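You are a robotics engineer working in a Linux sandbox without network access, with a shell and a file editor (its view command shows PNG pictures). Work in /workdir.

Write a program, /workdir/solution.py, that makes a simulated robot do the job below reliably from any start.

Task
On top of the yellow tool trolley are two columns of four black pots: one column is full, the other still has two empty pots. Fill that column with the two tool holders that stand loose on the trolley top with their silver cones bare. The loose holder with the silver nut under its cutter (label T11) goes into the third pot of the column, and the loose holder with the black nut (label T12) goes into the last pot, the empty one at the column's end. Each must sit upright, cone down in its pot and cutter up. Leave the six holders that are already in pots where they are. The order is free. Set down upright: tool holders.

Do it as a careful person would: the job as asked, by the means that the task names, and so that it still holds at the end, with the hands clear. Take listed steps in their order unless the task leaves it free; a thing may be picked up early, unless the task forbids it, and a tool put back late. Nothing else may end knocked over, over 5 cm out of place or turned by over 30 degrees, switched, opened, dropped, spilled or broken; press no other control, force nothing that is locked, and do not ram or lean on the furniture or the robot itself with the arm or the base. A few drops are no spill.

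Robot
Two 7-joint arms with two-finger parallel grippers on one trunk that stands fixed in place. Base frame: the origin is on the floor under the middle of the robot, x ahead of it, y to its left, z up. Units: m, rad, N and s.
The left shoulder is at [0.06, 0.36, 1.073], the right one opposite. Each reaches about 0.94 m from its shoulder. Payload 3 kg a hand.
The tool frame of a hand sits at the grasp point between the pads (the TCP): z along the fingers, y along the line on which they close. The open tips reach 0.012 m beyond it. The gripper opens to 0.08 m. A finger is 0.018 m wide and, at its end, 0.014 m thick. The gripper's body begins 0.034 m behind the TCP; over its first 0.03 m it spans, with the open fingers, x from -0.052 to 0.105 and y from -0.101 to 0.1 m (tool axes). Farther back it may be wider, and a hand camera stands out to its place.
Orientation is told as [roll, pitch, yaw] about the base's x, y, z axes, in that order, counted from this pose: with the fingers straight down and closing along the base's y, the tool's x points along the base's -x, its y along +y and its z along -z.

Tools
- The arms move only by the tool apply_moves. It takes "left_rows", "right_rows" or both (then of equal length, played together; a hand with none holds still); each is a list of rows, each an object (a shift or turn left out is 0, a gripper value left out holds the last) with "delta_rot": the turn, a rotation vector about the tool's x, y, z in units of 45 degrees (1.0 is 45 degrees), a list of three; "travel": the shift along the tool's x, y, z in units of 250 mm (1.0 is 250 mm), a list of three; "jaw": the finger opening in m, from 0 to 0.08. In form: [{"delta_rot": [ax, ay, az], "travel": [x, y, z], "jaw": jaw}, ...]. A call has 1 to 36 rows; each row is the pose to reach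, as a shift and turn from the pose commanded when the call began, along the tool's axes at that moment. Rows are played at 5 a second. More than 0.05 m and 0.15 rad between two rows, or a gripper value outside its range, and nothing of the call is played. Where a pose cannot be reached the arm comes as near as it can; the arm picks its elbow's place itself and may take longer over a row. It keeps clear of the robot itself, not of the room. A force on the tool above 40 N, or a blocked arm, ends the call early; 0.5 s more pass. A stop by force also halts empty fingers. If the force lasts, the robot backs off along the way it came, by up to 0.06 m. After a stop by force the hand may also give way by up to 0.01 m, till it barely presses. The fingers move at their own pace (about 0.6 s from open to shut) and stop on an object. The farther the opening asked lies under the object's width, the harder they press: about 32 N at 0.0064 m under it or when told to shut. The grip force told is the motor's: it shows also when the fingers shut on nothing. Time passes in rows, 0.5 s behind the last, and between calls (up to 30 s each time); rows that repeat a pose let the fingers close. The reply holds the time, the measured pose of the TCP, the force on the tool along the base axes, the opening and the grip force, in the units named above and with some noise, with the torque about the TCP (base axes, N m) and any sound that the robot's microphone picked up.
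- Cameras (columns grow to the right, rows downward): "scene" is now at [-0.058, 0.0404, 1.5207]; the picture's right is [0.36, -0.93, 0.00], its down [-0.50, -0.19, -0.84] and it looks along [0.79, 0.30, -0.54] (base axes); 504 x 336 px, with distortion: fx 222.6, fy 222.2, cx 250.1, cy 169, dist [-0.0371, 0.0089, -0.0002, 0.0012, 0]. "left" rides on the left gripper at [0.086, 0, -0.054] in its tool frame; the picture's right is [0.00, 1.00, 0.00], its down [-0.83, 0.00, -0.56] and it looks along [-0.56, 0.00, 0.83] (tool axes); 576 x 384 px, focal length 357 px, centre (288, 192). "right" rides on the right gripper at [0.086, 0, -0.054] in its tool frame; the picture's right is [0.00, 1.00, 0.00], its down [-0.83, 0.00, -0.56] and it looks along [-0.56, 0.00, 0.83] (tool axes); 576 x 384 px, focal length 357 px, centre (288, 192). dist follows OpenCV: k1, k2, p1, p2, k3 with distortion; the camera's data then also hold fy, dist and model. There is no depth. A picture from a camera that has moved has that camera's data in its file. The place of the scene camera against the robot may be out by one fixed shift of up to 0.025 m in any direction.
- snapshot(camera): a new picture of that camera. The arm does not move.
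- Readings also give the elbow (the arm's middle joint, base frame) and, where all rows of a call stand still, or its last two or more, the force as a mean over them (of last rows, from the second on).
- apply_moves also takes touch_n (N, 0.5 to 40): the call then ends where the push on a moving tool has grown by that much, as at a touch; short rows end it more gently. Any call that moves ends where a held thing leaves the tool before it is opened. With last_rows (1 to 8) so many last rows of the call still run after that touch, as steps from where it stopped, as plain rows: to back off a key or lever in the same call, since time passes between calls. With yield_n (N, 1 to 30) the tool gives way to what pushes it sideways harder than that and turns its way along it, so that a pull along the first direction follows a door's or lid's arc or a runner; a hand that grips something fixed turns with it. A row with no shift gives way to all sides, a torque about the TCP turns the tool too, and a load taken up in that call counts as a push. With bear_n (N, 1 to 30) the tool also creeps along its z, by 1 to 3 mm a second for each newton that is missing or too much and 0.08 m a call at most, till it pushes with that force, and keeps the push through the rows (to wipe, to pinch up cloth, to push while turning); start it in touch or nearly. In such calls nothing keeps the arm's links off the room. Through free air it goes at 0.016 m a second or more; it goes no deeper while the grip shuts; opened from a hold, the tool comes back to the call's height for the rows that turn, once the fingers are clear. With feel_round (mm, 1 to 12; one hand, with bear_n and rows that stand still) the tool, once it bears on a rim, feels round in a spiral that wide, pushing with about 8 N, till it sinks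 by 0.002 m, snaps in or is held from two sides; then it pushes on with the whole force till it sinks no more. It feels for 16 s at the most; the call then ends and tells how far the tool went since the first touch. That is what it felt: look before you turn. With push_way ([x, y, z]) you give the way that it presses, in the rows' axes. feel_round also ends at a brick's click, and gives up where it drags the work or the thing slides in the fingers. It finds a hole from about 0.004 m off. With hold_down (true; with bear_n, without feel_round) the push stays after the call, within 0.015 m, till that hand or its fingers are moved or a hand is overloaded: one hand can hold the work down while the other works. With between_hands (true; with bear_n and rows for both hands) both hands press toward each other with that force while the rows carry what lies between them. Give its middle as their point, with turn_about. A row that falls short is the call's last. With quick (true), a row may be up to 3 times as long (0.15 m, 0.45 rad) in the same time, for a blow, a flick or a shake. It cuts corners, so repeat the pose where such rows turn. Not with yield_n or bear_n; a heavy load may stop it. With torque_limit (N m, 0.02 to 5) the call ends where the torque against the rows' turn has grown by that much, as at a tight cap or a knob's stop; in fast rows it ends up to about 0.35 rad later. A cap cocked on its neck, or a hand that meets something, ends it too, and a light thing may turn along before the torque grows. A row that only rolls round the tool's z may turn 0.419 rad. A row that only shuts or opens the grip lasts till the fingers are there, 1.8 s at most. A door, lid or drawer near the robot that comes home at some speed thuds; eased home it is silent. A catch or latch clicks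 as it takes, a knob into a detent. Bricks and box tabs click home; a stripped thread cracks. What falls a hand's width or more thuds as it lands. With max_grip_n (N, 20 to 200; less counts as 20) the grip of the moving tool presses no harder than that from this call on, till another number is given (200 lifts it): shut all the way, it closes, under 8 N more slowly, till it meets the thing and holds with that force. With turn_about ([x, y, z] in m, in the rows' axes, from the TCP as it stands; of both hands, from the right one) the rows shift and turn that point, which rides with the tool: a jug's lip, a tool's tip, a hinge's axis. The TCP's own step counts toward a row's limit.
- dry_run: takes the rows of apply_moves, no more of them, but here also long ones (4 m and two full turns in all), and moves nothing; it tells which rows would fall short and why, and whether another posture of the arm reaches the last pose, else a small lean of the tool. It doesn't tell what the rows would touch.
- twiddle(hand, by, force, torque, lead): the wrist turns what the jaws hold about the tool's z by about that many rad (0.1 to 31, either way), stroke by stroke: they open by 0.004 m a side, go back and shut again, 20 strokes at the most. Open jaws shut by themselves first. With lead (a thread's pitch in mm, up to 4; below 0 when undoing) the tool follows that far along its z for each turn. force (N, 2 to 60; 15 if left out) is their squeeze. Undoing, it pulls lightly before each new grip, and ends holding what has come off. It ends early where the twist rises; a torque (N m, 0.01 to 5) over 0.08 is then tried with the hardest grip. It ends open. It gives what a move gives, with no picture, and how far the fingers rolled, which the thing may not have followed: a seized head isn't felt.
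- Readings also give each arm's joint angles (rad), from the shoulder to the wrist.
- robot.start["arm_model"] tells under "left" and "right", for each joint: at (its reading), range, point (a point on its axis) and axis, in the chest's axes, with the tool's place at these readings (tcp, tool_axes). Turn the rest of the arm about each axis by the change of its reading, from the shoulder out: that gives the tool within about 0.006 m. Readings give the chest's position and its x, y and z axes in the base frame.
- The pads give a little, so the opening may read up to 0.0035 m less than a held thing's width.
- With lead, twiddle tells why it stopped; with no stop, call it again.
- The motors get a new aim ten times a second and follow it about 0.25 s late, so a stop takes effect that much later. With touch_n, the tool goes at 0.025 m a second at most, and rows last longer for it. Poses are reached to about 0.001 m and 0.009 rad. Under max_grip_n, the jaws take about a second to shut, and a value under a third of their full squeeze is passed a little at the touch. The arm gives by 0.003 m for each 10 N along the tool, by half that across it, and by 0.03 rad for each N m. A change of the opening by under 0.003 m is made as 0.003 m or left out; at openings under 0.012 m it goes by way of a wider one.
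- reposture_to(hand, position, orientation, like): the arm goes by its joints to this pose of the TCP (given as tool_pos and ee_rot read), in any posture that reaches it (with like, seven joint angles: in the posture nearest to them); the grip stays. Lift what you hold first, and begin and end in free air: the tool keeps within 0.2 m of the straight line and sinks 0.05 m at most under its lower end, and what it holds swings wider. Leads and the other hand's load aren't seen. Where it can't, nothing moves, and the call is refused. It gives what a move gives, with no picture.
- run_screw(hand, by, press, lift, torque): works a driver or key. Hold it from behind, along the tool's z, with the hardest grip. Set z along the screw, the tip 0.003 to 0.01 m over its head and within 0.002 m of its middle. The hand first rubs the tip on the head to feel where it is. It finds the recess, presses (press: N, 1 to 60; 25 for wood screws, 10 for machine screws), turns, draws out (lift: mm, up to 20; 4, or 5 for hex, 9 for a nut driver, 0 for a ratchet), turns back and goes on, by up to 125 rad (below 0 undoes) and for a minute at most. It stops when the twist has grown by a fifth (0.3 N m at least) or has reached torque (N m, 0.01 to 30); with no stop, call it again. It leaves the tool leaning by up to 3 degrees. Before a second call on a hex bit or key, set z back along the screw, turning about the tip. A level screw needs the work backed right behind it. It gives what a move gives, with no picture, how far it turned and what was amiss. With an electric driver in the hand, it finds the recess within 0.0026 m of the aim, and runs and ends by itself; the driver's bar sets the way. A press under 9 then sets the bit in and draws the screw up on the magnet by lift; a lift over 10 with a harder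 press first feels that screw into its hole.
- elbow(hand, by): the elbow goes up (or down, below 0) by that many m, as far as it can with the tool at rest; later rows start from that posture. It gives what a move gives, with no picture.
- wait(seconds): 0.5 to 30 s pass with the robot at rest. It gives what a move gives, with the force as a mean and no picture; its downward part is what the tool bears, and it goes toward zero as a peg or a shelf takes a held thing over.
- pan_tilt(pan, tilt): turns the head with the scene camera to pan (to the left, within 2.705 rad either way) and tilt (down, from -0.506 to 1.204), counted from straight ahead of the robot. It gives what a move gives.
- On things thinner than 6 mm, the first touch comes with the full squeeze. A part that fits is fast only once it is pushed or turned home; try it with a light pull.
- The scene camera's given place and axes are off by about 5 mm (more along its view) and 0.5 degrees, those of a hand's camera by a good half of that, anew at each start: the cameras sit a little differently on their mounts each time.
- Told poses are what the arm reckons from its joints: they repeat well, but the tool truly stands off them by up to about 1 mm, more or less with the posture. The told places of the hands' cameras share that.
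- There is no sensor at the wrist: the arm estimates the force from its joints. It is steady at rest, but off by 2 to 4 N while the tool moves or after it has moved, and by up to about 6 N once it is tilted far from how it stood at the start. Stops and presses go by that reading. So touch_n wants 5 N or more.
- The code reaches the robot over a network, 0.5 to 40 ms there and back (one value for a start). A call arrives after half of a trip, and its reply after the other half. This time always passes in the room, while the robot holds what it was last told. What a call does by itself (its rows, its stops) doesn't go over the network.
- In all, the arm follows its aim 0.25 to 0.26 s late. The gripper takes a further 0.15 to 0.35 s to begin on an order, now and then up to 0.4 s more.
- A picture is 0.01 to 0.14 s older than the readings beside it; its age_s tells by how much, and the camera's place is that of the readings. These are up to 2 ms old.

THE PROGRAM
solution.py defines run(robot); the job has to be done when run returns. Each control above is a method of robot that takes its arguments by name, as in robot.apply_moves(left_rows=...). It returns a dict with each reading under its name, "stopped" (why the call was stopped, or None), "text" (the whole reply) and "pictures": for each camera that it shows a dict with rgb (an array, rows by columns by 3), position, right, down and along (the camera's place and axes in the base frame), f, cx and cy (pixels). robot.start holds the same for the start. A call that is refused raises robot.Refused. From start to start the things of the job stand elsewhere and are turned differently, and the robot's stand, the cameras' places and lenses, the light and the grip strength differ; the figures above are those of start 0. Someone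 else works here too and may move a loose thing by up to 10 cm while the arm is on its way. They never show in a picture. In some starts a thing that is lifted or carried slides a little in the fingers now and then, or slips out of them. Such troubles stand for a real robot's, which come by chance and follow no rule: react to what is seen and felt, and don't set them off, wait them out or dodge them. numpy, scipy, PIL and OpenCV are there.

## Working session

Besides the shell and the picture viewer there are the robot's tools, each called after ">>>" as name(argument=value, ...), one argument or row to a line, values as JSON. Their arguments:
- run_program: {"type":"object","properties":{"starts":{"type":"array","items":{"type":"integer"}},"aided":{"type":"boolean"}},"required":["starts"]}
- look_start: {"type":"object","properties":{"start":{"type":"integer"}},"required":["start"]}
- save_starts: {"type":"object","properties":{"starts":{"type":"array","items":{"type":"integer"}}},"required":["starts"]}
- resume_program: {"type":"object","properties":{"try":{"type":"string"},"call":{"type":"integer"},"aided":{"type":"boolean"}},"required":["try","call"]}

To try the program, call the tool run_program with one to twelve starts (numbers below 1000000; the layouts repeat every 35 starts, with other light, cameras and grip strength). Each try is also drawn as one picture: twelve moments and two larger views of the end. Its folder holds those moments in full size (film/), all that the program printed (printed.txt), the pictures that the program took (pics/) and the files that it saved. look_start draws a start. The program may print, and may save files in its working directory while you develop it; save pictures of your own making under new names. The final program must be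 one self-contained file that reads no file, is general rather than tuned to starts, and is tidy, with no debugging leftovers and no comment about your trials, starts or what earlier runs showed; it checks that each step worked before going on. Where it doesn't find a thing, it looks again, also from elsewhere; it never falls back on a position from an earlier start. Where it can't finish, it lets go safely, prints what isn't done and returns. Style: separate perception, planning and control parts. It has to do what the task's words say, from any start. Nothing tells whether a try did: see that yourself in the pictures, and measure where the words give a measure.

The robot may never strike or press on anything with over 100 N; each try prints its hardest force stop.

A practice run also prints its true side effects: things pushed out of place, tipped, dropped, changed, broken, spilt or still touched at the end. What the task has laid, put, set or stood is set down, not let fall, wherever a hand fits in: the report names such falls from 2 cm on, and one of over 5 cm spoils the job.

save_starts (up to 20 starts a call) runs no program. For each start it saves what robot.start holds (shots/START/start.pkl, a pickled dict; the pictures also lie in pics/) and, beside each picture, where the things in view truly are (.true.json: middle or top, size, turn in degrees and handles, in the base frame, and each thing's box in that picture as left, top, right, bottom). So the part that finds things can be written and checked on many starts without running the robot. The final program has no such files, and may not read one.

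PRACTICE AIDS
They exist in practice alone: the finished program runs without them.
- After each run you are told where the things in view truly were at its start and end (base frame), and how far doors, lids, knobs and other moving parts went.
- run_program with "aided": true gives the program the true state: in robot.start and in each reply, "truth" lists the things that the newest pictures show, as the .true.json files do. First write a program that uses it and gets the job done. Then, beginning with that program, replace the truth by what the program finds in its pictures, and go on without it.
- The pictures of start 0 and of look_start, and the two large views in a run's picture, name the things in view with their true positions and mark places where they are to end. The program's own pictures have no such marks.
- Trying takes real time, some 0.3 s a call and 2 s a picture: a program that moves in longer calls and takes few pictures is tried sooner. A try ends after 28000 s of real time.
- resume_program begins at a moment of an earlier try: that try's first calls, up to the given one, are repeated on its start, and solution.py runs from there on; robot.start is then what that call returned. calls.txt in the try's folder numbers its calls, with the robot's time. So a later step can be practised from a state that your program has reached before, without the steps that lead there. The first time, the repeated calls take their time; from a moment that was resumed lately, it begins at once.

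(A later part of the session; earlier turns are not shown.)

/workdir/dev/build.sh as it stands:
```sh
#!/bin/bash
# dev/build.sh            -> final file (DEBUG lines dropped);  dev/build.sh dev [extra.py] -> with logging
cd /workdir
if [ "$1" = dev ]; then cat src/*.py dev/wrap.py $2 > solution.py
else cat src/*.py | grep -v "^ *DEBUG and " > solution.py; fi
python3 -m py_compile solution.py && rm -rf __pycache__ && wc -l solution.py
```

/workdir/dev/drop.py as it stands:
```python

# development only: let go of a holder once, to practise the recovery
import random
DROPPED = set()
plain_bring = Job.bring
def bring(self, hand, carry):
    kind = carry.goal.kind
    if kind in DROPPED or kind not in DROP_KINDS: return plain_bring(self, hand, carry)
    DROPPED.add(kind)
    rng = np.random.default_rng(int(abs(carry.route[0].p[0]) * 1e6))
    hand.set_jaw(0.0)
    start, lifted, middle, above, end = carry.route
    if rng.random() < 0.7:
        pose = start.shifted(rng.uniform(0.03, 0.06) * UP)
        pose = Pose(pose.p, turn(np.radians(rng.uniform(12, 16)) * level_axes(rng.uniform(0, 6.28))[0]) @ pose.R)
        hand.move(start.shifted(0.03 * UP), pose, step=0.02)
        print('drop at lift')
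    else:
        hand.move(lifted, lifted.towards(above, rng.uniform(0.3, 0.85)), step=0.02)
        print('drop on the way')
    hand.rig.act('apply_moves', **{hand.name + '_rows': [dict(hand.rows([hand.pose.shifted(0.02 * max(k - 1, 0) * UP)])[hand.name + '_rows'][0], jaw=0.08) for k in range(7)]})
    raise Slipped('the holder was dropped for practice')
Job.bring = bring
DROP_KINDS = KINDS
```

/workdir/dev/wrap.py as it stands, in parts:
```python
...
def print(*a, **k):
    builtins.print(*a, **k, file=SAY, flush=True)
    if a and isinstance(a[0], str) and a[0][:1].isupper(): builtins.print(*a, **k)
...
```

>>> run_program(
  starts=[7,5,2,10],
  aided=true,
)

```text
start 7: the program ran to its end; ended at 802 s after 420 calls; force stops 0; side effects: holder tipped; picture: runs/010_start7/film.png
truly, at the start (base frame, m): tool holder middle [0.754, -0.383, 0.858], turned -134.0 degrees; tool trolley pot top [0.7, -0.268, 0.784], turned 180.0 degrees; tool holder middle [0.446, -0.343, 0.863], turned 158.0 degrees; tool trolley pot top [0.59, -0.268, 0.784], turned 180.0 degrees; tool holder middle [0.59, -0.128, 0.877], turned 180.0 degrees; tool holder middle [0.7, -0.128, 0.872], turned 180.0 degrees; tool holder middle [0.81, -0.128, 0.868], turned 180.0 degrees; tool holder middle [0.81, -0.268, 0.863], turned 180.0 degrees
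truly, at the end (base frame, m): tool holder middle [0.841, -0.434, 0.811], turned 180.0 degrees; tool trolley pot top [0.7, -0.268, 0.784], turned 180.0 degrees; tool holder middle [0.59, -0.267, 0.868], turned -140.0 degrees; tool trolley pot top [0.59, -0.268, 0.784], turned 180.0 degrees
Looking again, since the holder was dropped for practice.
Looking again, since the holder was dropped for practice.
Looking again, since a holder isn't where it was.
Looking again, since a holder isn't where it was.
Looking again, since a holder isn't where it was.
Looking again, since a holder isn't where it was.
Looking again, since a holder isn't where it was.
Looking again, since a holder isn't where it was.
Looking again, since a holder isn't where it was.
Not done: T11 is not in its pot.

start 5: the program ran to its end; ended at 913 s after 423 calls; force stops 0; side effects: holder tipped; picture: runs/010_start5/film.png
truly, at the start (base frame, m): tool holder middle [0.815, 0.204, 0.858], turned 151.0 degrees; tool trolley pot top [0.752, 0.238, 0.784], turned -135.0 degrees; tool holder middle [0.726, -0.04, 0.863], turned 103.0 degrees; tool trolley pot top [0.674, 0.161, 0.784], turned -135.0 degrees; tool holder middle [0.575, 0.26, 0.877], turned -135.0 degrees; tool holder middle [0.653, 0.337, 0.872], turned -135.0 degrees; tool holder middle [0.73, 0.415, 0.868], turned -135.0 degrees; tool holder middle [0.829, 0.316, 0.863], turned -135.0 degrees; tool holder middle [0.808, 0.493, 0.863], turned -135.0 degrees
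truly, at the end (base frame, m): tool holder middle [0.752, 0.238, 0.863], turned 174.0 degrees; tool trolley pot top [0.752, 0.238, 0.784], turned -135.0 degrees; tool holder middle [0.557, -0.051, 0.811], turned -136.0 degrees
Looking again, since the holder was dropped for practice.
Looking again, since the holder was dropped for practice.
Looking again, since a holder isn't where it was.
Looking again, since a holder isn't where it was.
Looking again, since a holder isn't where it was.
Looking again, since a holder isn't where it was.
Looking again, since a holder isn't where it was.
Looking again, since a holder isn't where it was.
Looking again, since a holder isn't where it was.
Looking again, since a holder isn't where it was.
Looking again, since the holder slipped.
Looking again, since a holder isn't where it was.
Looking again, since a holder isn't where it was.
Stopping: the holders could not be found.
Not done: T12 is not in its pot.

start 2: the program ran to its end; ended at 386 s after 205 calls; force stops 0; side effects: holder tipped; picture: runs/010_start2/film.png
truly, at the start (base frame, m): tool holder middle [0.814, 0.258, 0.858], turned 33.0 degrees; tool trolley pot top [0.661, 0.279, 0.784], turned -135.0 degrees; tool holder middle [0.629, 0.089, 0.863], turned -156.0 degrees; tool trolley pot top [0.583, 0.202, 0.784], turned -135.0 degrees; tool holder middle [0.484, 0.301, 0.877], turned -135.0 degrees; tool holder middle [0.562, 0.378, 0.872], turned -135.0 degrees; tool holder middle [0.64, 0.456, 0.868], turned -135.0 degrees; tool holder middle [0.739, 0.357, 0.863], turned -135.0 degrees; tool holder middle [0.718, 0.534, 0.863], turned -135.0 degrees; tool holder middle [0.817, 0.435, 0.881], turned -135.0 degrees
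truly, at the end (base frame, m): tool holder middle [0.65, 0.152, 0.811], turned -36.0 degrees; tool trolley pot top [0.661, 0.279, 0.784], turned -135.0 degrees; tool holder middle [0.584, 0.202, 0.868], turned -147.0 degrees; tool trolley pot top [0.583, 0.202, 0.784], turned -135.0 degrees; tool holder middle [0.562, 0.378, 0.872], turned -135.0 degrees; tool holder middle [0.484, 0.301, 0.877], turned -135.0 degrees; tool holder middle [0.64, 0.456, 0.868], turned -135.0 degrees
Looking again, since the holder was dropped for practice.
Looking again, since the holder was dropped for practice.
Looking again, since a holder isn't where it was.
Looking again, since the holder slipped.
Looking again, since the holder slipped.
Stopping: there is no safe way to take hold of what is left.
Not done: T11 is not in its pot.

start 10: the program ran to its end; ended at 950 s after 441 calls; force stops 2, the hardest at 40 N; side effects: none; picture: runs/010_start10/film.png
truly, at the start (base frame, m): tool holder middle [0.824, 0.2, 0.858], turned -68.0 degrees; tool trolley pot top [0.668, 0.286, 0.784], turned -135.0 degrees; tool holder middle [0.609, 0.107, 0.863], turned -94.0 degrees; tool trolley pot top [0.59, 0.209, 0.784], turned -135.0 degrees; tool holder middle [0.491, 0.308, 0.877], turned -135.0 degrees; tool holder middle [0.569, 0.385, 0.872], turned -135.0 degrees; tool holder middle [0.647, 0.463, 0.868], turned -135.0 degrees; tool holder middle [0.746, 0.364, 0.863], turned -135.0 degrees; tool holder middle [0.725, 0.541, 0.863], turned -135.0 degrees; tool holder middle [0.824, 0.442, 0.881], turned -135.0 degrees
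truly, at the end (base frame, m): tool holder middle [0.669, 0.286, 0.863], turned -18.0 degrees; tool trolley pot top [0.668, 0.286, 0.784], turned -135.0 degrees; tool holder middle [0.591, 0.207, 0.868], turned 26.0 degrees; tool trolley pot top [0.59, 0.209, 0.784], turned -135.0 degrees; tool holder middle [0.569, 0.385, 0.872], turned -135.0 degrees; tool holder middle [0.491, 0.308, 0.877], turned -135.0 degrees; tool holder middle [0.647, 0.463, 0.868], turned -135.0 degrees
Looking again, since the holder was dropped for practice.
Looking again, since the holder was dropped for practice.
Looking again, since a holder isn't where it was.
Looking again, since the carry fell short.
Looking again, since a holder isn't where it was.
Looking again, since a holder isn't where it was.
Looking again, since the left hand didn't get where it should (stopped in row 6 (left hand): the force on the tool passed its limit at 40 N (the readings are from after the stop); the commanded pose is now the measured one).
Looking again, since a holder isn't where it was.
Looking again, since a holder isn't where it was.
Done: T11 and T12 sit in their pots.
```

```bash
cd /workdir
cat > dev/brief.py <<'EOF'
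import sys,re
for d in sys.argv[1:]:
    print('==',d)
    last=None
    for l in open(d+'/say.txt'):
        l=l.rstrip()
        m=re.match(r'#(\d+) snap (\w+) (\w+) (.*)',l)
        if m:
            loose=[(tuple(c),t) for c,s,t in eval(m[4]) if t>3 or c[2]<0.86 or c[2]>0.89]
            if loose and (loose!=last or m[3]!='take_views'): print('  #'+m[1],m[2][0],m[3],loose); last=loose
        elif l.startswith('survey'): print(re.sub(r"array|Body|kind='T1.', |foot=|axis=|seated=|[()]",'',l.split('}')[0]))
        elif l.startswith('transfer'): print(re.sub(r'(\.\d{3})\d+',r'\1',re.sub(r"array|Body|Grip|foot=|axis=|seated=|[()]",'',l)))
        elif l.startswith(('Look','Stop','confirm','drop','gap','Done','Not','Crash')) or 'stopped' in l and 'as much' not in l or 'refused' in l or 'fall short' in l: print(re.sub(r' q \[.*?\]','',l)[:250])
EOF
python3 dev/brief.py runs/010_start7 | head -120
```

```text
== runs/010_start7
  #6 s spot_trolley [((0.754, -0.383, 0.858), 0)]
survey 4 {'T12': [ 0.4469, -0.344 ,  0.7817], [0., 0., 1.], False, 'T11': [ 0.7546, -0.3834,  0.7817], [0., 0., 1.], False
transfer right 0.022 tilt=0.872, height=0.118, drawback=0.0, flipped=False 0.785 kind='T11', [ 0.700, -0.268,  0.786], [0., 0., 1.], True
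  #20 r close_in [((0.754, -0.383, 0.858), 0)]
confirm True [('T12', 0.0, 0.0), ('T11', 0.95, 82.0)]
  #22 r close_in [((0.754, -0.383, 0.858), 0)]
confirm True [('T12', 0.0, 0.0), ('T11', 1.0, 78.0)]
  #24 r close_in [((0.754, -0.383, 0.858), 0)]
confirm True [('T12', 0.0, 0.0), ('T11', 1.0, 54.0)]
drop at lift
Looking again, since the holder was dropped for practice.
  #34 l take_views [((0.826, -0.386, 0.811), 90)]
survey 4 {'T12': [ 0.4466, -0.343 ,  0.7798], [0., 0., 1.], False, 'T11': [ 0.7472, -0.3786,  0.8122], [ 0.9956, -0.0921, -0.015 ], False
transfer left 0.021 tilt=0.872, height=0.118, drawback=0.0, flipped=False -0.785 kind='T12', [ 0.590, -0.268,  0.784], [0., 0., 1.], True
  #46 l close_in [((0.826, -0.386, 0.811), 90)]
confirm True [('T12', 0.95, 66.0), ('T11', 0.88, 41.0)]
  #48 l close_in [((0.826, -0.386, 0.811), 90)]
confirm True [('T12', 0.97, 59.0), ('T11', 0.81, 58.0)]
  #50 l close_in [((0.826, -0.386, 0.811), 90)]
confirm True [('T12', 1.0, 40.0), ('T11', 0.87, 82.0)]
drop at lift
Looking again, since the holder was dropped for practice.
  #60 l take_views [((0.826, -0.386, 0.811), 90), ((0.434, -0.421, 0.811), 90)]
survey 4 {'T11': [ 0.7473, -0.3783,  0.8113], [ 0.9958, -0.0907, -0.011 ], False, 'T12': [ 0.4489, -0.3381,  0.8113], [-0.1669, -0.986 , -0.0039], False
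transfer right 0.018 tilt=1.308, height=0.074, drawback=0.0, flipped=True -1.701 kind='T12', [ 0.505 , -0.42  ,  0.778], [0., 0., 1.], False
  #72 r close_in [((0.826, -0.386, 0.811), 90), ((0.434, -0.421, 0.811), 90)]
confirm True [('T11', 0.0, 0.0), ('T12', 0.93, 81.0)]
  #74 r close_in [((0.826, -0.386, 0.811), 90), ((0.434, -0.421, 0.811), 90)]
confirm False [('T11', 0.0, 0.0), ('T12', 0.92, 138.0)]
Looking again, since a holder isn't where it was.
survey 4 {'T11': [ 0.7473, -0.3779,  0.8118], [ 0.9953, -0.0957, -0.0167], False, 'T12': [ 0.4488, -0.3381,  0.8113], [-0.1681, -0.9858, -0.0021], False
transfer right 0.010 tilt=1.570, height=0.074, drawback=0.0, flipped=True -1.963 kind='T12', [ 0.505 , -0.42  ,  0.779], [0., 0., 1.], False
  #90 r close_in [((0.826, -0.386, 0.811), 90), ((0.434, -0.421, 0.811), 90)]
confirm True [('T11', 0.0, 0.0), ('T12', 0.98, 89.0)]
  #92 r close_in [((0.826, -0.386, 0.811), 90), ((0.434, -0.421, 0.811), 90)]
confirm True [('T11', 0.0, 0.0), ('T12', 0.99, 158.0)]
  #94 r close_in [((0.826, -0.386, 0.811), 90), ((0.434, -0.421, 0.811), 90)]
confirm True [('T11', 0.0, 0.0), ('T12', 0.86, 95.0)]
  #98 r bring [((0.826, -0.386, 0.811), 90), ((0.435, -0.421, 0.886), 90)]
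  #100 r bring [((0.826, -0.386, 0.811), 90)]
gap 0.0007919344791181837
survey 4 {'T12': [ 0.5077, -0.4216,  0.7818], [0., 0., 1.], False, 'T11': [ 0.7474, -0.3784,  0.8146], [ 0.996 , -0.0882, -0.016 ], False
transfer right 0.021 tilt=0.872, height=0.118, drawback=0.0, flipped=False 1.701 kind='T12', [ 0.590, -0.268,  0.786], [0., 0., 1.], True
  #119 r close_in [((0.826, -0.386, 0.811), 90)]
confirm True [('T12', 1.0, 93.0), ('T11', 0.0, 1.0)]
  #121 r close_in [((0.826, -0.386, 0.811), 90)]
confirm True [('T12', 1.0, 85.0), ('T11', 0.0, 0.0)]
  #123 r close_in [((0.826, -0.386, 0.811), 90)]
confirm True [('T12', 0.98, 48.0), ('T11', 0.0, 0.0)]
  #126 r bring [((0.826, -0.386, 0.811), 90), ((0.507, -0.421, 0.965), 0)]
  #128 r bring [((0.826, -0.386, 0.811), 90), ((0.59, -0.268, 0.957), 1)]
gap 0.0005995819358576293
transfer right 0.006 tilt=1.832, height=0.074, drawback=0.0, flipped=False 0.218 kind='T11', [ 0.769, -0.42  ,  0.810], [1., 0., 0.], False
  #137 r close_in [((0.826, -0.386, 0.811), 90)]
confirm True [('T12', 0.0, 0.0), ('T11', 0.86, 80.0)]
  #139 r close_in [((0.826, -0.386, 0.811), 90)]
confirm True [('T12', 0.0, 0.0), ('T11', 0.66, 140.0)]
  #141 r close_in [((0.826, -0.386, 0.811), 90)]
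confirm False [('T12', 0.0, 0.0), ('T11', 0.27, 26.0)]
Looking again, since a holder isn't where it was.
survey 4 {'T12': [ 0.5901, -0.2684,  0.7845], [0., 0., 1.], True, 'T11': [ 0.747 , -0.3784,  0.8121], [ 0.9956, -0.0927, -0.0153], False
transfer right 0.005 tilt=1.832, height=0.074, drawback=0.0, flipped=True 0.218 kind='T11', [ 0.769, -0.42  ,  0.810], [1., 0., 0.], False
  #157 r close_in [((0.826, -0.386, 0.811), 90)]
confirm True [('T12', 0.0, 0.0), ('T11', 0.92, 64.0)]
  #159 r close_in [((0.826, -0.386, 0.811), 90)]
confirm True [('T12', 0.0, 0.0), ('T11', 0.94, 119.0)]
  #161 r close_in [((0.826, -0.386, 0.811), 90)]
confirm True [('T12', 0.0, 0.0), ('T11', 0.94, 47.0)]
  #165 r bring [((0.826, -0.386, 0.85), 90)]
  #167 r bring [((0.849, -0.42, 0.835), 89)]
gap -0.0001356646994284949
  #174 l take_views [((0.849, -0.444, 0.811), 90)]
survey 4 {'T12': [ 0.5901, -0.2687,  0.7847], [0., 0., 1.], True, 'T11': [ 0.77  , -0.4435,  0.8126], [ 0.9998, -0.0095, -0.0163], False
transfer right 0.020 tilt=1.570, height=0.074, drawback=0.0, flipped=False 0.0 kind='T11', [ 0.835 , -0.354,  0.811 ], [-0., -1.,  0.], False
  #186 r close_in [((0.849, -0.444, 0.811), 90)]
confirm True [('T12', 0.0, 0.0), ('T11', 0.94, 72.0)]
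  #188 r close_in [((0.849, -0.444, 0.811), 90)]
confirm True [('T12', 0.0, 0.0), ('T11', 0.83, 127.0)]
  #190 r close_in [((0.849, -0.444, 0.811), 90)]
confirm False [('T12', 0.0, 0.0), ('T11', 0.34, 58.0)]
Looking again, since a holder isn't where it was.
survey 4 {'T12': [ 0.5904, -0.2683,  0.7851], [0., 0., 1.], True, 'T11': [ 0.7702, -0.4434,  0.8129], [ 0.9998, -0.0104, -0.017 ], False
transfer right 0.019 tilt=1.832, height=0.074, drawback=0.0, flipped=True 0.0 kind='T11', [ 0.835 , -0.354,  0.811], [-0., -1.,  0.], False
  #206 r close_in [((0.849, -0.444, 0.811), 90)]
confirm True [('T12', 0.0, 0.0), ('T11', 0.98, 66.0)]
  #208 r close_in [((0.849, -0.444, 0.811), 90)]
confirm True [('T12', 0.0, 0.0), ('T11', 0.99, 118.0)]
  #210 r close_in [((0.849, -0.444, 0.811), 90)]
confirm True [('T12', 0.0, 0.0), ('T11', 1.0, 47.0)]
  #214 r bring [((0.848, -0.445, 0.849), 90)]
  #216 r bring [((0.836, -0.433, 0.835), 90)]
gap 0.0007723281666409676
  #223 l take_views [((0.835, -0.434, 0.811), 90)]
survey 4 {'T12': [ 0.5901, -0.2686,  0.7863], [0., 0., 1.], True, 'T11': [ 0.8371, -0.3548,  0.8123], [-0.0069, -1.    , -0.0022], False
transfer right 0.012 tilt=1.308, height=0.074, drawback=0.0, flipped=True -1.439 kind='T11', [ 0.565 , -0.42  ,  0.781], [0., 0., 1.], False
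  #235 r close_in [((0.835, -0.434, 0.811), 90)]
confirm True [('T12', 0.0, 0.0), ('T11', 0.85, 65.0)]
  #237 r close_in [((0.835, -0.434, 0.811), 90)]
confirm False [('T12', 0.0, 0.0), ('T11', 0.78, 112.0)]
Looking again, since a holder isn't where it was.
survey 4 {'T12': [ 0.5904, -0.2686,  0.785 ], [0., 0., 1.], True, 'T11': [ 0.8371, -0.3547,  0.8114], [-0.0061, -1.    , -0.0028], False
transfer right 0.003 tilt=1.099, height=0.074, drawback=0.0, flipped=True -1.221 kind='T11', [ 0.835, -0.42 ,  0.78 ], [0., 0., 1.], False
  #253 r close_in [((0.835, -0.434, 0.811), 90)]
confirm True [('T12', 0.0, 0.0), ('T11', 0.78, 63.0)]
  #255 r close_in [((0.835, -0.434, 0.811), 90)]
confirm False [('T12', 0.0, 0.0), ('T11', 0.79, 63.0)]
Looking again, since a holder isn't where it was.
survey 4 {'T12': [ 0.5903, -0.2685,  0.7846], [0., 0., 1.], True, 'T11': [ 0.8373, -0.3546,  0.8118], [-0.0128, -0.9998, -0.0138], False
transfer right 0.002 tilt=1.570, height=0.074, drawback=0.0, flipped=True -1.265 kind='T11', [ 0.565 , -0.42  ,  0.779], [0., 0., 1.], False
  #271 r close_in [((0.835, -0.434, 0.811), 90)]
confirm True [('T12', 0.0, 0.0), ('T11', 0.93, 54.0)]
  #273 r close_in [((0.835, -0.434, 0.811), 90)]
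confirm False [('T12', 0.0, 0.0), ('T11', 0.91, 107.0)]
Looking again, since a holder isn't where it was.
survey 4 {'T12': [ 0.5903, -0.2687,  0.7849], [0., 0., 1.], True, 'T11': [ 0.8367, -0.3547,  0.8116], [-0.004, -1.   , -0.006], False
transfer right 0.021 tilt=1.570, height=0.074, drawback=0.0, flipped=False -1.570 kind='T11', [ 0.835 , -0.354,  0.811], [-0., -1.,  0.], False
  #289 r close_in [((0.835, -0.434, 0.811), 90)]
confirm True [('T12', 0.0, 0.0), ('T11', 0.89, 72.0)]
  #291 r close_in [((0.835, -0.434, 0.811), 90)]
```

```bash
cd /workdir; cat dev/logm.py dev/viz.py; python3 dev/logm.py runs/010_start7 3 0.9 "close_in #74" "close_in #139" "close_in #141" "close_in #190" "close_in #237" "close_in #255" "close_in #273" "close_in #161" "close_in #94"
```

```text
import sys,pickle,cv2,numpy as np
log=pickle.load(open(sys.argv[1]+'/log.pkl','rb')); pats=sys.argv[4:]
ims=[]
for e in log:
    if pats and not any(e['tag'].startswith(p) for p in pats): continue
    im=e['pic']['rgb'][:,:,::-1].copy(); im=cv2.copyMakeBorder(im,0,384-im.shape[0],0,576-im.shape[1],0)
    cv2.putText(im,e['tag']+' '+e['cam'],(5,18),0,0.6,(255,0,255),2); ims.append(im)
c=int(sys.argv[2])
while len(ims)%c: ims.append(np.zeros_like(ims[0]))
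m=np.vstack([np.hstack(ims[i:i+c]) for i in range(0,len(ims),c)])
cv2.imwrite('dev/m.png',cv2.resize(m,None,fx=float(sys.argv[3]),fy=float(sys.argv[3]),interpolation=cv2.INTER_AREA))
def overlay(w,scale=2,crop=None):
    im=cv2.resize(w.rgb[:,:,::-1].astype(np.uint8),None,fx=scale,fy=scale,interpolation=cv2.INTER_CUBIC)
    for body,e in w.edges.items():
        pts,miss,d=edge_misses(w,body,e)
        for p,m,dd,q in zip(e.pixels,miss,d,w.project(pts)[0]):
            cv2.circle(im,tuple(int(round(x)) for x in (p+.5)*scale-.5),1,(0,255,0) if abs(m)<2*dd else (0,0,255),-1)
            if abs(m)>=2*dd: cv2.circle(im,tuple(int(round(x)) for x in (q+.5)*scale-.5),1,(255,0,255),-1)
    if crop is not None:
        c=(w.project(crop)[0]*scale).astype(int); im=cv2.getRectSubPix(im,(700,600),(float(c[0]),float(c[1])))
    return im
```

View /workdir/dev/m.png

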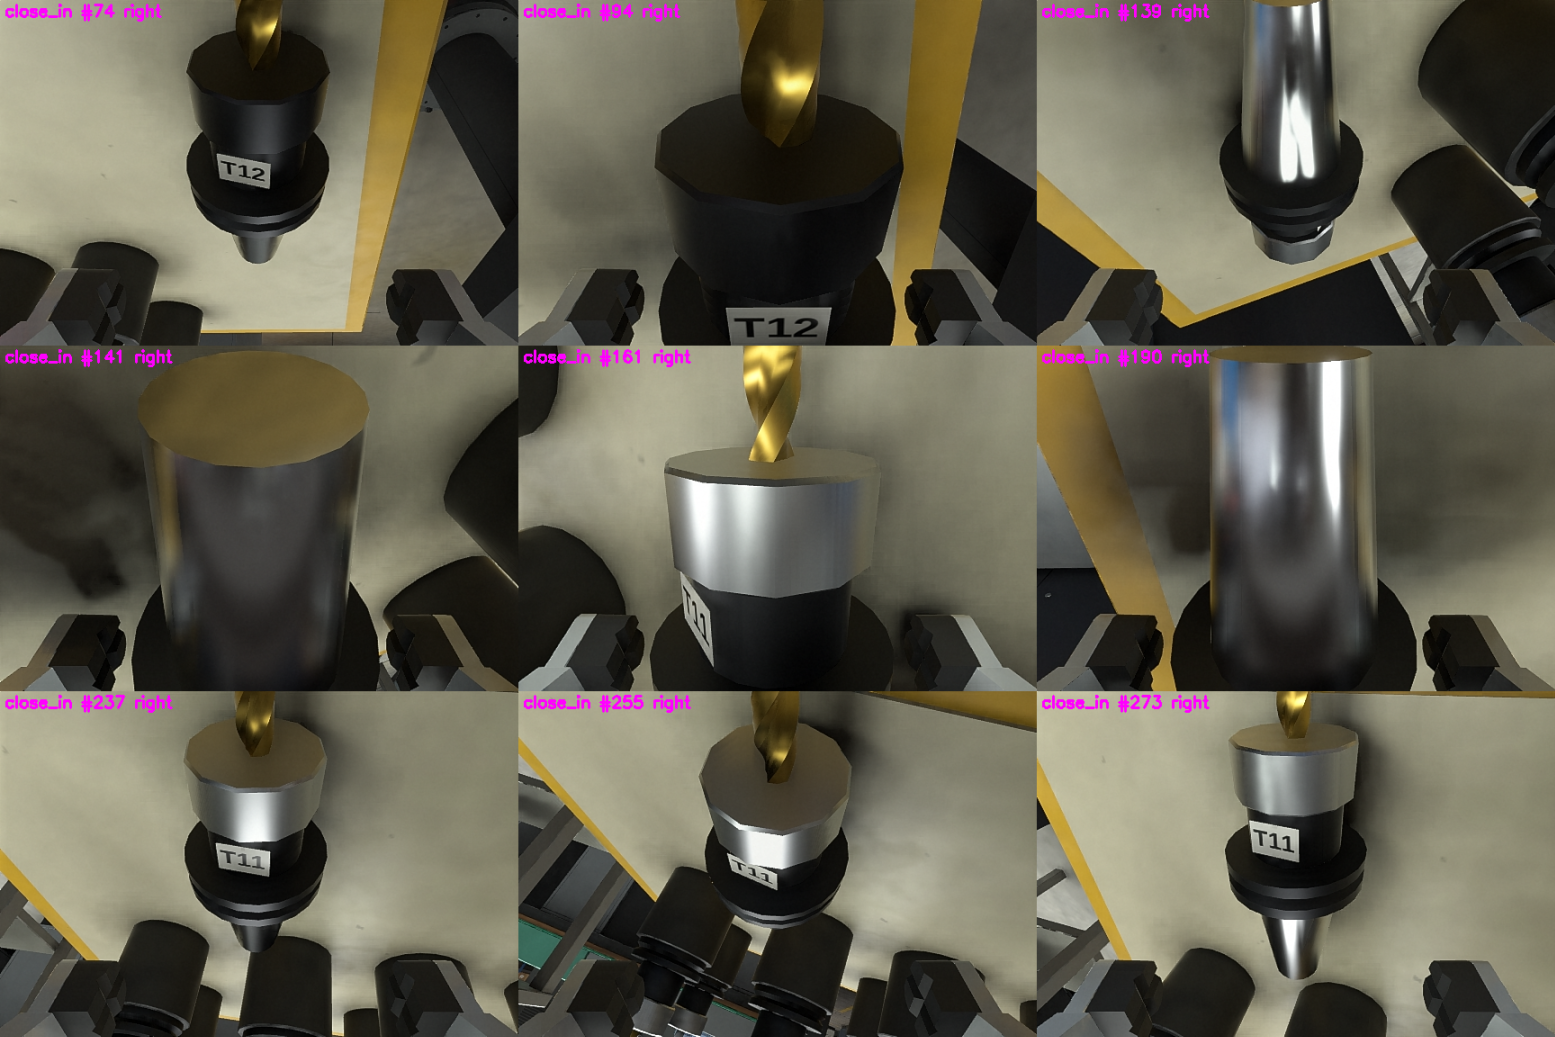

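```bash
cd /workdir; python3 dev/brief.py runs/010_start10 runs/010_start2 | grep -v "close_in\|confirm True" | cut -c1-230
```

```text
== runs/010_start10
  #5 s spot_trolley [((0.824, 0.2, 0.858), 0)]
survey 4 {'T12': [0.6085, 0.1072, 0.779 ], [0., 0., 1.], False, 'T11': [0.8232, 0.2007, 0.779 ], [0., 0., 1.], False
transfer left 0.017 tilt=0.750, height=0.121, drawback=0.002, flipped=False 1.178 kind='T11', [0.667, 0.286, 0.784 ], [0., 0., 1.], True
drop at lift
Looking again, since the holder was dropped for practice.
  #33 l take_views [((0.892, 0.228, 0.811), 90)]
survey 4 {'T12': [0.6082, 0.1072, 0.7792], [0., 0., 1.], False, 'T11': [0.8176, 0.1995, 0.8121], [ 0.9318,  0.3624, -0.0225], False
transfer right 0.022 tilt=0.872, height=0.118, drawback=0.0, flipped=False 1.701 kind='T12', [0.589, 0.209 , 0.784], [0., 0., 1.], True
drop on the way
Looking again, since the holder was dropped for practice.
  #58 l take_views [((0.892, 0.228, 0.811), 90), ((0.595, 0.175, 0.933), 0)]
survey 4 {'T11': [0.8177, 0.1992, 0.8129], [ 0.9303,  0.3661, -0.0233], False
survey 3 {'T11': [0.8182, 0.1991, 0.8124], [ 0.9288,  0.37  , -0.0188], False
survey 4 {'T11': [0.818 , 0.1995, 0.8122], [ 0.9313,  0.3635, -0.0218], False
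survey 4 {'T11': [0.8177, 0.1995, 0.8126], [ 0.931 ,  0.364 , -0.0263], False
survey 3 {'T11': [0.818 , 0.1993, 0.8116], [ 0.9294,  0.3687, -0.0183], False
survey 4 {'T11': [0.8177, 0.1998, 0.8124], [ 0.9323,  0.3611, -0.0226], False
transfer left 0.019 tilt=2.059, height=0.074, drawback=0.0, flipped=False 0.392 kind='T11', [0.696, 0.105, 0.810], [0.707, 0.707, 0.    ], False
confirm False [('T11', 0.85, 85.0)]
Looking again, since a holder isn't where it was.
survey 4 {'T11': [0.8179, 0.1995, 0.8121], [ 0.9306,  0.3651, -0.0267], False
survey 3 {'T11': [0.8185, 0.1988, 0.8117], [ 0.9268,  0.3753, -0.0144], False
survey 4 {'T11': [0.818 , 0.1995, 0.8125], [ 0.9317,  0.3625, -0.0231], False
survey 4 {'T11': [0.8179, 0.1994, 0.8125], [ 0.931 ,  0.3641, -0.0244], False
survey 3 {'T11': [0.8183, 0.1991, 0.8113], [ 0.9294,  0.3691, -0.0098], False
survey 4 {'T11': [0.8178, 0.1991, 0.8125], [ 0.9307,  0.3655, -0.0178], False
transfer left 0.013 tilt=1.832, height=0.074, drawback=0.0, flipped=True 0.218 kind='T11', [0.696, 0.105, 0.810], [0.707, 0.707, 0.    ], False
  #189 l bring [((0.891, 0.228, 0.993), 90), ((0.595, 0.175, 0.933), 0)]
#190 425.6 apply_moves left  [0.7484, 0.1578, 0.8653] [0.007, 0.255, -2.358] F [-1.3, 0.7, -9.5] M [0.06, -0.32, 0.1] w 0.0627 40.4 stopped in row 16 (left hand): the force on the tool passed its limit at 40 N (the readings are fr
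  #191 l bring [((0.753, 0.162, 0.86), 90), ((0.595, 0.176, 0.933), 1)]
gap 9.999999999998899e-05
Looking again, since the carry fell short.
  #200 l take_views [((0.893, 0.228, 0.81), 90), ((0.62, 0.051, 0.811), 90)]
survey 4 {'T12': [0.6033, 0.1328, 0.8111], [ 0.1928, -0.9812,  0.0007], False, 'T11': [0.8183, 0.1996, 0.812 ], [ 0.9337,  0.3573, -0.0253], False
transfer right 0.018 tilt=1.308, height=0.074, drawback=0.0, flipped=True -1.439 kind='T12', [0.577, 0.031, 0.779], [0., 0., 1.], False
confirm False [('T12', 1.0, 52.0), ('T11', 0.0, 0.0)]
Looking again, since a holder isn't where it was.
survey 4 {'T12': [0.6033, 0.1331, 0.8121], [ 0.1924, -0.9813, -0.0041], False, 'T11': [0.8182, 0.1994, 0.8127], [ 0.931 ,  0.364 , -0.0269], False
transfer left 0.016 tilt=1.308, height=0.074, drawback=0.0, flipped=True -1.308 kind='T12', [0.637, 0.061, 0.779], [0., 0., 1.], False
  #239 l bring [((0.893, 0.228, 0.81), 90), ((0.619, 0.051, 0.887), 90)]
  #241 l bring [((0.893, 0.228, 0.81), 90)]
gap -0.0015681170438925918
survey 4 {'T12': [0.6397, 0.0632, 0.7789], [0., 0., 1.], False, 'T11': [0.8183, 0.1993, 0.8116], [ 0.9312,  0.3636, -0.0275], False
transfer right 0.022 tilt=0.872, height=0.118, drawback=0.0, flipped=False 1.047 kind='T12', [0.589, 0.208, 0.783], [0., 0., 1.], True
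  #268 r bring [((0.893, 0.228, 0.81), 90), ((0.641, 0.062, 0.964), 0)]
  #270 r bring [((0.893, 0.228, 0.81), 90), ((0.589, 0.209, 0.957), 0)]
gap -9.917361168032546e-05
transfer left 0.010 tilt=1.832, height=0.074, drawback=0.0, flipped=False 0.174 kind='T11', [0.696, 0.105, 0.810], [0.707, 0.707, 0.    ], False
Looking again, since a holder isn't where it was.
survey 4 {'T12': [0.5899, 0.2087, 0.7846], [0., 0., 1.], True, 'T11': [0.8184, 0.1989, 0.8123], [ 0.9296,  0.3676, -0.0252], False
transfer left 0.000 tilt=2.059, height=0.074, drawback=0.0, flipped=False -0.043 kind='T11', [0.696, 0.105, 0.810], [0.707, 0.707, 0.    ], False
#302 662.9 apply_moves left  [0.8833, 0.2276, 0.8143] [-0.463, -0.433, 0.59] F [-1.5, -0.3, 2.3] M [0.17, -0.15, -0.04] w 0.0798 0.1 stopped in row 6 (left hand): the force on the tool passed its limit at 40 N (the readings are fr
Looking again, since the left hand didn't get where it should (stopped in row 6 (left hand): the force on the tool passed its limit at 40 N (the readings are from after the stop); the commanded pose is now the measured one).
survey 4 {'T12': [0.5901, 0.2086, 0.7833], [0., 0., 1.], True, 'T11': [0.8186, 0.1991, 0.8111], [ 0.929 ,  0.3693, -0.025 ], False
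transfer left -0.000 tilt=2.059, height=0.074, drawback=0.0, flipped=False 0.741 kind='T11', [0.696, 0.105, 0.809], [0.707, 0.707, 0.    ], False
confirm False [('T12', 0.0, 0.0), ('T11', 0.21, 19.0)]
Looking again, since a holder isn't where it was.
survey 4 {'T12': [0.59  , 0.2086, 0.7839], [0., 0., 1.], True, 'T11': [0.8184, 0.1997, 0.8116], [ 0.9322,  0.3609, -0.026 ], False
survey 3 {'T12': [0.5902, 0.2087, 0.7837], [0., 0., 1.], True, 'T11': [0.8189, 0.1992, 0.811 ], [ 0.9288,  0.3699, -0.0235], False
transfer left 0.019 tilt=2.059, height=0.074, drawback=0.0, flipped=False 0.392 kind='T11', [0.696, 0.105, 0.81  ], [0.707, 0.707, 0.    ], False
Looking again, since a holder isn't where it was.
survey 3 {'T12': [0.5903, 0.2088, 0.7834], [0., 0., 1.], True, 'T11': [0.8192, 0.1989, 0.8104], [ 0.9276,  0.3731, -0.0165], False
transfer left 0.011 tilt=1.832, height=0.074, drawback=0.0, flipped=True 0.218 kind='T11', [0.696, 0.105, 0.809], [0.707, 0.707, 0.    ], False
  #372 l bring [((0.893, 0.229, 0.993), 89)]
  #374 l bring [((0.753, 0.161, 0.836), 90)]
gap 0.00010832076074285268
  #381 l take_views [((0.751, 0.163, 0.811), 90)]
survey 3 {'T12': [0.5902, 0.2086, 0.784 ], [0., 0., 1.], True, 'T11': [0.6952, 0.1076, 0.8116], [ 0.7076,  0.7064, -0.014 ], False
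transfer left 0.011 tilt=1.570, height=0.074, drawback=0.0, flipped=True 0.785 kind='T11', [0.742, 0.151, 0.779 ], [0., 0., 1.], False
  #399 l bring [((0.751, 0.163, 0.884), 90)]
gap 0.00022637889255372468
  #408 l take_views [((0.745, 0.156, 0.858), 0)]
survey 3 {'T12': [0.5903, 0.2087, 0.7841], [0., 0., 1.], True, 'T11': [0.7448, 0.156 , 0.7791], [0., 0., 1.], False
transfer left 0.013 tilt=0.436, height=0.127, drawback=0.008, flipped=False 0.0 kind='T11', [0.668 , 0.286, 0.784], [0., 0., 1.], True
  #426 l bring [((0.745, 0.157, 1.066), 0)]
  #428 l bring [((0.669, 0.287, 0.954), 0)]
gap 0.00010139928808539089
survey 3 {'T11': [0.6682, 0.2866, 0.7834], [0., 0., 1.], True, 'T12': [0.5904, 0.2088, 0.7834], [0., 0., 1.], True
Done: T11 and T12 sit in their pots.
== runs/010_start2
  #6 s spot_trolley [((0.814, 0.258, 0.858), 0)]
survey 4 {'T12': [0.6297, 0.0896, 0.7765], [0., 0., 1.], False, 'T11': [0.8139, 0.2586, 0.7765], [0., 0., 1.], False
transfer left 0.015 tilt=0.610, height=0.125, drawback=0.006, flipped=False 0.785 kind='T11', [0.661, 0.279, 0.781], [0., 0., 1.], True
drop at lift
Looking again, since the holder was dropped for practice.
  #33 l take_views [((0.805, 0.188, 0.811), 90)]
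survey 4 {'T12': [0.6297, 0.0895, 0.779 ], [0., 0., 1.], False, 'T11': [0.8163, 0.2665, 0.811 ], [-0.133 , -0.9911, -0.0039], False
transfer right 0.022 tilt=0.872, height=0.118, drawback=0.0, flipped=False 1.178 kind='T12', [0.583, 0.201, 0.784 ], [0., 0., 1.], True
#42 reposture_to refused it found no way there; nothing moved
#53 94.0 apply_moves right  [0.6292, 0.0902, 0.9407] [-0.115, -0.73, 1.264] F [2.8, 1.0, -0.3] M [0.19, 0.77, 0.08] w 0.0141 23.7 stopped in row 6 (right hand): the held thing left the tool; the commanded pose is now the measured 
drop at lift
Looking again, since the holder was dropped for practice.
survey 4 {'T12': [0.6284, 0.0868, 0.7791], [0., 0., 1.], False, 'T11': [0.816 , 0.2666, 0.8111], [-0.1309, -0.9914, -0.0048], False
transfer right 0.022 tilt=0.872, height=0.118, drawback=0.0, flipped=False 1.178 kind='T12', [0.583, 0.201, 0.784], [0., 0., 1.], True
  #79 r bring [((0.805, 0.188, 0.811), 90), ((0.629, 0.086, 0.963), 0)]
  #81 r bring [((0.805, 0.188, 0.811), 90), ((0.584, 0.202, 0.957), 1)]
gap 0.0003004209379425804
transfer left 0.014 tilt=1.308, height=0.074, drawback=0.0, flipped=True -1.570 kind='T11', [0.616, 0.025 , 0.779], [0., 0., 1.], False
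confirm False [('T12', 0.0, 0.0), ('T11', 1.0, 1.0)]
Looking again, since a holder isn't where it was.
survey 4 {'T12': [0.5838, 0.2016, 0.784 ], [0., 0., 1.], True, 'T11': [0.8166, 0.2664, 0.8111], [-0.1353, -0.9908, -0.0055], False
transfer left 0.011 tilt=1.570, height=0.074, drawback=0.0, flipped=True -1.745 kind='T11', [0.616, 0.025 , 0.779 ], [0., 0., 1.], False
  #117 l bring [((0.806, 0.188, 0.884), 90)]
gap 3.8763747688630446e-05
  #126 l take_views [((0.614, 0.024, 0.858), 0)]
survey 4 {'T12': [0.5838, 0.2013, 0.7823], [0., 0., 1.], True, 'T11': [0.6147, 0.0238, 0.7773], [0., 0., 1.], False
transfer left 0.013 tilt=0.436, height=0.127, drawback=0.008, flipped=False -0.523 kind='T11', [0.661, 0.279, 0.782], [0., 0., 1.], True
#144 272.0 apply_moves left  [0.6145, 0.0246, 1.019] [-0.002, -0.44, -0.522] F [2.1, 1.6, -0.9] M [-0.22, 0.2, -0.03] w 0.0274 0.1 stopped in row 6 (left hand): the held thing left the tool; the commanded pose is now the measured 
  #145 l bring [((0.675, 0.109, 0.813), 97)]
Looking again, since the holder slipped.
  #151 l take_views [((0.676, 0.111, 0.811), 90)]
survey 4 {'T12': [0.5838, 0.2013, 0.7832], [0., 0., 1.], True, 'T11': [0.6309, 0.0464, 0.8098], [0.5765, 0.8171, 0.0051], False
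transfer left 0.010 tilt=1.570, height=0.074, drawback=0.0, flipped=True 1.178 kind='T11', [0.721, 0.145 , 0.778], [0., 0., 1.], False
  #170 l bring [((0.676, 0.111, 0.887), 90)]
#171 315.9 apply_moves left  [0.6832, 0.1129, 0.8923] [-0.222, 0.314, -2.178] F [0.8, 1.1, -2.4] M [0.03, 0.04, -0.09] w 0.0 17.0 stopped in row 5 (left hand): the held thing left the tool; the commanded pose is now the measured o
  #172 l bring [((0.654, 0.149, 0.811), 90)]
Looking again, since the holder slipped.
  #178 l take_views [((0.65, 0.152, 0.811), 90)]
survey 4 {'T12': [0.5835, 0.2015, 0.7823], [0., 0., 1.], True, 'T11': [0.6038, 0.0879, 0.8082], [0.5844, 0.8114, 0.0077], False
survey 3 {'T12': [0.5836, 0.2014, 0.7826], [0., 0., 1.], True, 'T11': [0.6036, 0.0877, 0.81  ], [ 0.5855,  0.8106, -0.0136], False
survey 4 {'T12': [0.5836, 0.2014, 0.7841], [0., 0., 1.], True, 'T11': [0.6045, 0.0877, 0.8097], [0.5812, 0.8137, 0.0058], False
Stopping: there is no safe way to take hold of what is left.
Not done: T11 is not in its pot.
```

```bash
cd /workdir; python3 dev/brief.py runs/010_start5 | grep -v "close_in\|confirm True" | cut -c1-230; python3 dev/brief.py runs/010_start7 | tail -52 | grep -v "close_in\|confirm True" | cut -c1-230
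```

```text
== runs/010_start5
  #6 s spot_trolley [((0.815, 0.204, 0.858), 0)]
survey 4 {'T12': [ 0.726 , -0.0401,  0.7785], [0., 0., 1.], False, 'T11': [0.8154, 0.2043, 0.7785], [0., 0., 1.], False
transfer left 0.022 tilt=0.872, height=0.118, drawback=0.0, flipped=False 1.047 kind='T11', [0.751, 0.238, 0.783], [0., 0., 1.], True
#26 45.8 apply_moves left  [0.8156, 0.2036, 0.9444] [-0.202, -0.915, 1.202] F [1.0, 0.7, 0.6] M [-0.21, -0.22, -0.17] w 0.0224 0.1 stopped in row 5 (left hand): the held thing left the tool; the commanded pose is now the measured 
drop at lift
Looking again, since the holder was dropped for practice.
  #33 l take_views [((0.816, 0.204, 0.858), 0)]
survey 4 {'T12': [ 0.7259, -0.0402,  0.7795], [0., 0., 1.], False, 'T11': [0.8161, 0.204 , 0.7795], [0., 0., 1.], False
transfer left 0.022 tilt=0.872, height=0.118, drawback=0.0, flipped=False 1.047 kind='T11', [0.751, 0.238, 0.784], [0., 0., 1.], True
  #52 l bring [((0.817, 0.204, 0.959), 0)]
  #54 l bring [((0.751, 0.238, 0.953), 0)]
gap 0.00019967020740696562
transfer right 0.022 tilt=0.872, height=0.118, drawback=0.0, flipped=False 0.916 kind='T12', [0.673, 0.160, 0.784], [0., 0., 1.], True
drop at lift
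Looking again, since the holder was dropped for practice.
  #77 l take_views [((0.68, 0.039, 0.81), 99)]
survey 4 {'T11': [0.7516, 0.2384, 0.7842], [0., 0., 1.], True, 'T12': [ 0.7224, -0.0321,  0.8206], [-0.5023,  0.8544, -0.1328], False
transfer left 0.013 tilt=1.570, height=0.074, drawback=0.0, flipped=True 1.963 kind='T12', [0.769, 0.052, 0.779], [0., 0., 1.], False
confirm False [('T11', 0.0, 0.0), ('T12', 0.96, 151.0)]
Looking again, since a holder isn't where it was.
survey 4 {'T11': [0.7518, 0.238 , 0.784 ], [0., 0., 1.], True, 'T12': [ 0.7222, -0.0325,  0.8205], [-0.5008,  0.8553, -0.1329], False
transfer right 0.013 tilt=1.570, height=0.074, drawback=0.0, flipped=True 1.963 kind='T12', [0.649, 0.007, 0.779 ], [0., 0., 1.], False
confirm False [('T11', 0.0, 0.0), ('T12', 0.95, 151.0)]
Looking again, since a holder isn't where it was.
survey 4 {'T11': [0.752 , 0.2379, 0.7835], [0., 0., 1.], True, 'T12': [ 0.7224, -0.0326,  0.8204], [-0.4998,  0.8555, -0.1354], False
transfer left 0.006 tilt=1.308, height=0.074, drawback=0.0, flipped=True 1.788 kind='T12', [0.634, 0.022, 0.778], [0., 0., 1.], False
confirm False [('T11', 0.0, 0.0), ('T12', 0.96, 124.0)]
Looking again, since a holder isn't where it was.
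survey 4 {'T11': [0.752 , 0.238 , 0.7843], [0., 0., 1.], True, 'T12': [ 0.7226, -0.0326,  0.821 ], [-0.5011,  0.8552, -0.1327], False
transfer right 0.005 tilt=1.308, height=0.074, drawback=0.0, flipped=True 1.788 kind='T12', [0.784, 0.067, 0.779], [0., 0., 1.], False
confirm False [('T11', 0.0, 0.0), ('T12', 0.96, 122.0)]
Looking again, since a holder isn't where it was.
survey 4 {'T11': [0.7521, 0.2379, 0.7845], [0., 0., 1.], True, 'T12': [ 0.7228, -0.0326,  0.8216], [-0.501 ,  0.8544, -0.138 ], False
transfer right 0.020 tilt=1.570, height=0.074, drawback=0.0, flipped=False 2.094 kind='T12', [ 0.695, -0.038,  0.810], [-0.707,  0.707,  0.    ], False
Looking again, since a holder isn't where it was.
survey 4 {'T11': [0.7517, 0.238 , 0.7829], [0., 0., 1.], True, 'T12': [ 0.7219, -0.0325,  0.8194], [-0.5   ,  0.8557, -0.1333], False
transfer right 0.020 tilt=2.059, height=0.074, drawback=0.0, flipped=False 2.094 kind='T12', [ 0.695, -0.038,  0.809], [-0.707,  0.707,  0.    ], False
Looking again, since a holder isn't where it was.
survey 4 {'T11': [0.7516, 0.238 , 0.7842], [0., 0., 1.], True, 'T12': [ 0.7217, -0.0325,  0.8209], [-0.5002,  0.8557, -0.1326], False
transfer left 0.019 tilt=1.308, height=0.074, drawback=0.0, flipped=False 2.094 kind='T12', [0.815, 0.006, 0.810], [-0.707,  0.707,  0.    ], False
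confirm False [('T11', 0.0, 0.0), ('T12', 0.93, 190.0)]
Looking again, since a holder isn't where it was.
survey 4 {'T11': [0.7517, 0.238 , 0.7854], [0., 0., 1.], True, 'T12': [ 0.7222, -0.0325,  0.822 ], [-0.5008,  0.8553, -0.1329], False
transfer left 0.016 tilt=1.832, height=0.074, drawback=0.0, flipped=True 2.225 kind='T12', [ 0.680, -0.023,  0.811], [-0.707,  0.707,  0.    ], False
confirm False [('T11', 0.0, 0.0), ('T12', 0.7, 137.0)]
Looking again, since a holder isn't where it was.
survey 4 {'T11': [0.7517, 0.2381, 0.7836], [0., 0., 1.], True, 'T12': [ 0.7223, -0.0323,  0.8204], [-0.5016,  0.8545, -0.1351], False
transfer right 0.016 tilt=1.832, height=0.074, drawback=0.0, flipped=True 2.225 kind='T12', [ 0.695, -0.038,  0.809], [-0.707,  0.707,  0.    ], False
  #246 r bring [((0.681, 0.039, 0.991), 99)]
#247 501.0 apply_moves right  [0.648, 0.0142, 0.8541] [0.014, 0.255, -0.786] F [-1.0, 1.0, 19.7] M [-0.06, -0.36, -0.04] w 0.016 11.1 stopped in row 14 (right hand): the held thing left the tool; the commanded pose is now the meas
  #248 r bring [((0.64, 0.024, 0.81), 90)]
gap -0.0049000000000000155
Looking again, since the holder slipped.
  #257 l take_views [((0.557, -0.051, 0.811), 90)]
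survey 4 {'T11': [0.7519, 0.2381, 0.7832], [0., 0., 1.], True
survey 4 {'T11': [0.7518, 0.2382, 0.7837], [0., 0., 1.], True
survey 4 {'T11': [0.7518, 0.2381, 0.7833], [0., 0., 1.], True
survey 4 {'T11': [0.7518, 0.2382, 0.7831], [0., 0., 1.], True
survey 4 {'T11': [0.7518, 0.2381, 0.7831], [0., 0., 1.], True
survey 4 {'T11': [0.7518, 0.2382, 0.7834], [0., 0., 1.], True, 'T12': [0.7628, 0.3281, 0.8081], [-0.1554, -0.9876, -0.0241], False
survey 4 {'T11': [0.7518, 0.2381, 0.7834], [0., 0., 1.], True
survey 4 {'T11': [0.7517, 0.2379, 0.7836], [0., 0., 1.], True, 'T12': [0.6098, 0.0259, 0.8106], [-0.6249, -0.7807,  0.0044], False
transfer right 0.020 tilt=1.308, height=0.074, drawback=0.0, flipped=True -2.225 kind='T12', [0.649, 0.007, 0.778], [0., 0., 1.], False
confirm False [('T11', 0.92, 26.0), ('T12', 0.17, 52.0)]
Looking again, since a holder isn't where it was.
survey 4 {'T11': [0.7517, 0.2381, 0.7835], [0., 0., 1.], True
survey 4 {'T11': [0.7517, 0.2382, 0.7833], [0., 0., 1.], True, 'T12': [0.6097, 0.0263, 0.8107], [-0.628 , -0.7781,  0.0134], False
transfer left 0.020 tilt=1.308, height=0.074, drawback=0.0, flipped=True -2.225 kind='T12', [0.529, 0.127, 0.778], [0., 0., 1.], False
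confirm False [('T11', 1.0, 22.0), ('T12', 0.17, 58.0)]
Looking again, since a holder isn't where it was.
survey 4 {'T11': [0.7518, 0.2382, 0.7834], [0., 0., 1.], True
survey 4 {'T11': [0.7517, 0.2381, 0.7835], [0., 0., 1.], True
survey 4 {'T11': [0.7517, 0.2382, 0.7836], [0., 0., 1.], True
survey 4 {'T11': [0.7516, 0.2381, 0.7833], [0., 0., 1.], True
survey 4 {'T11': [0.7517, 0.2382, 0.7832], [0., 0., 1.], True
Stopping: the holders could not be found.
Not done: T12 is not in its pot.
Looking again, since a holder isn't where it was.
survey 4 {'T12': [ 0.5903, -0.2684,  0.7862], [0., 0., 1.], True, 'T11': [ 0.8367, -0.3546,  0.8125], [-0.0027, -1.    , -0.0013], False
transfer right 0.021 tilt=1.832, height=0.074, drawback=0.0, flipped=True -1.570 kind='T11', [ 0.835 , -0.354,  0.812], [-0., -1.,  0.], False
  #316 r bring [((0.836, -0.434, 0.85), 90)]
  #318 r bring [((0.835, -0.434, 0.837), 90)]
gap -0.0004041225089846945
  #325 l take_views [((0.831, -0.434, 0.811), 90)]
survey 4 {'T12': [ 0.5904, -0.2688,  0.7864], [0., 0., 1.], True, 'T11': [ 0.8321, -0.3552,  0.813 ], [ 0.0018, -1.    , -0.0052], False
transfer right 0.021 tilt=1.832, height=0.074, drawback=0.0, flipped=True -1.570 kind='T11', [ 0.835 , -0.354,  0.812], [-0., -1.,  0.], False
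  #345 r bring [((0.831, -0.434, 0.851), 90)]
  #347 r bring [((0.836, -0.434, 0.836), 90)]
gap -0.00017949652649840164
  #354 l take_views [((0.84, -0.434, 0.811), 90)]
survey 4 {'T12': [ 0.5904, -0.2688,  0.7865], [0., 0., 1.], True, 'T11': [ 0.8408, -0.3543,  0.8131], [ 0.0091, -0.9999, -0.0053], False
transfer right 0.021 tilt=1.832, height=0.074, drawback=0.0, flipped=True -1.570 kind='T11', [ 0.835 , -0.354,  0.812], [-0., -1.,  0.], False
  #374 r bring [((0.842, -0.433, 0.85), 90)]
  #376 r bring [((0.834, -0.434, 0.836), 90)]
gap -0.0006640673898383742
  #383 l take_views [((0.83, -0.434, 0.811), 90)]
survey 4 {'T12': [ 0.5904, -0.2687,  0.7867], [0., 0., 1.], True, 'T11': [ 0.8311, -0.3541,  0.8137], [ 0.0001, -1.    , -0.0083], False
transfer right 0.021 tilt=1.832, height=0.074, drawback=0.0, flipped=True -1.570 kind='T11', [ 0.835 , -0.354,  0.813 ], [-0., -1.,  0.], False
  #403 r bring [((0.831, -0.435, 0.85), 90)]
  #405 r bring [((0.835, -0.433, 0.836), 90)]
gap 1.2449338637199325e-05
  #412 l take_views [((0.841, -0.434, 0.811), 90)]
survey 4 {'T12': [ 0.5902, -0.2687,  0.7866], [0., 0., 1.], True, 'T11': [ 0.8421, -0.3547,  0.8136], [-0.0043, -0.9999, -0.0093], False
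Not done: T11 is not in its pot.
```

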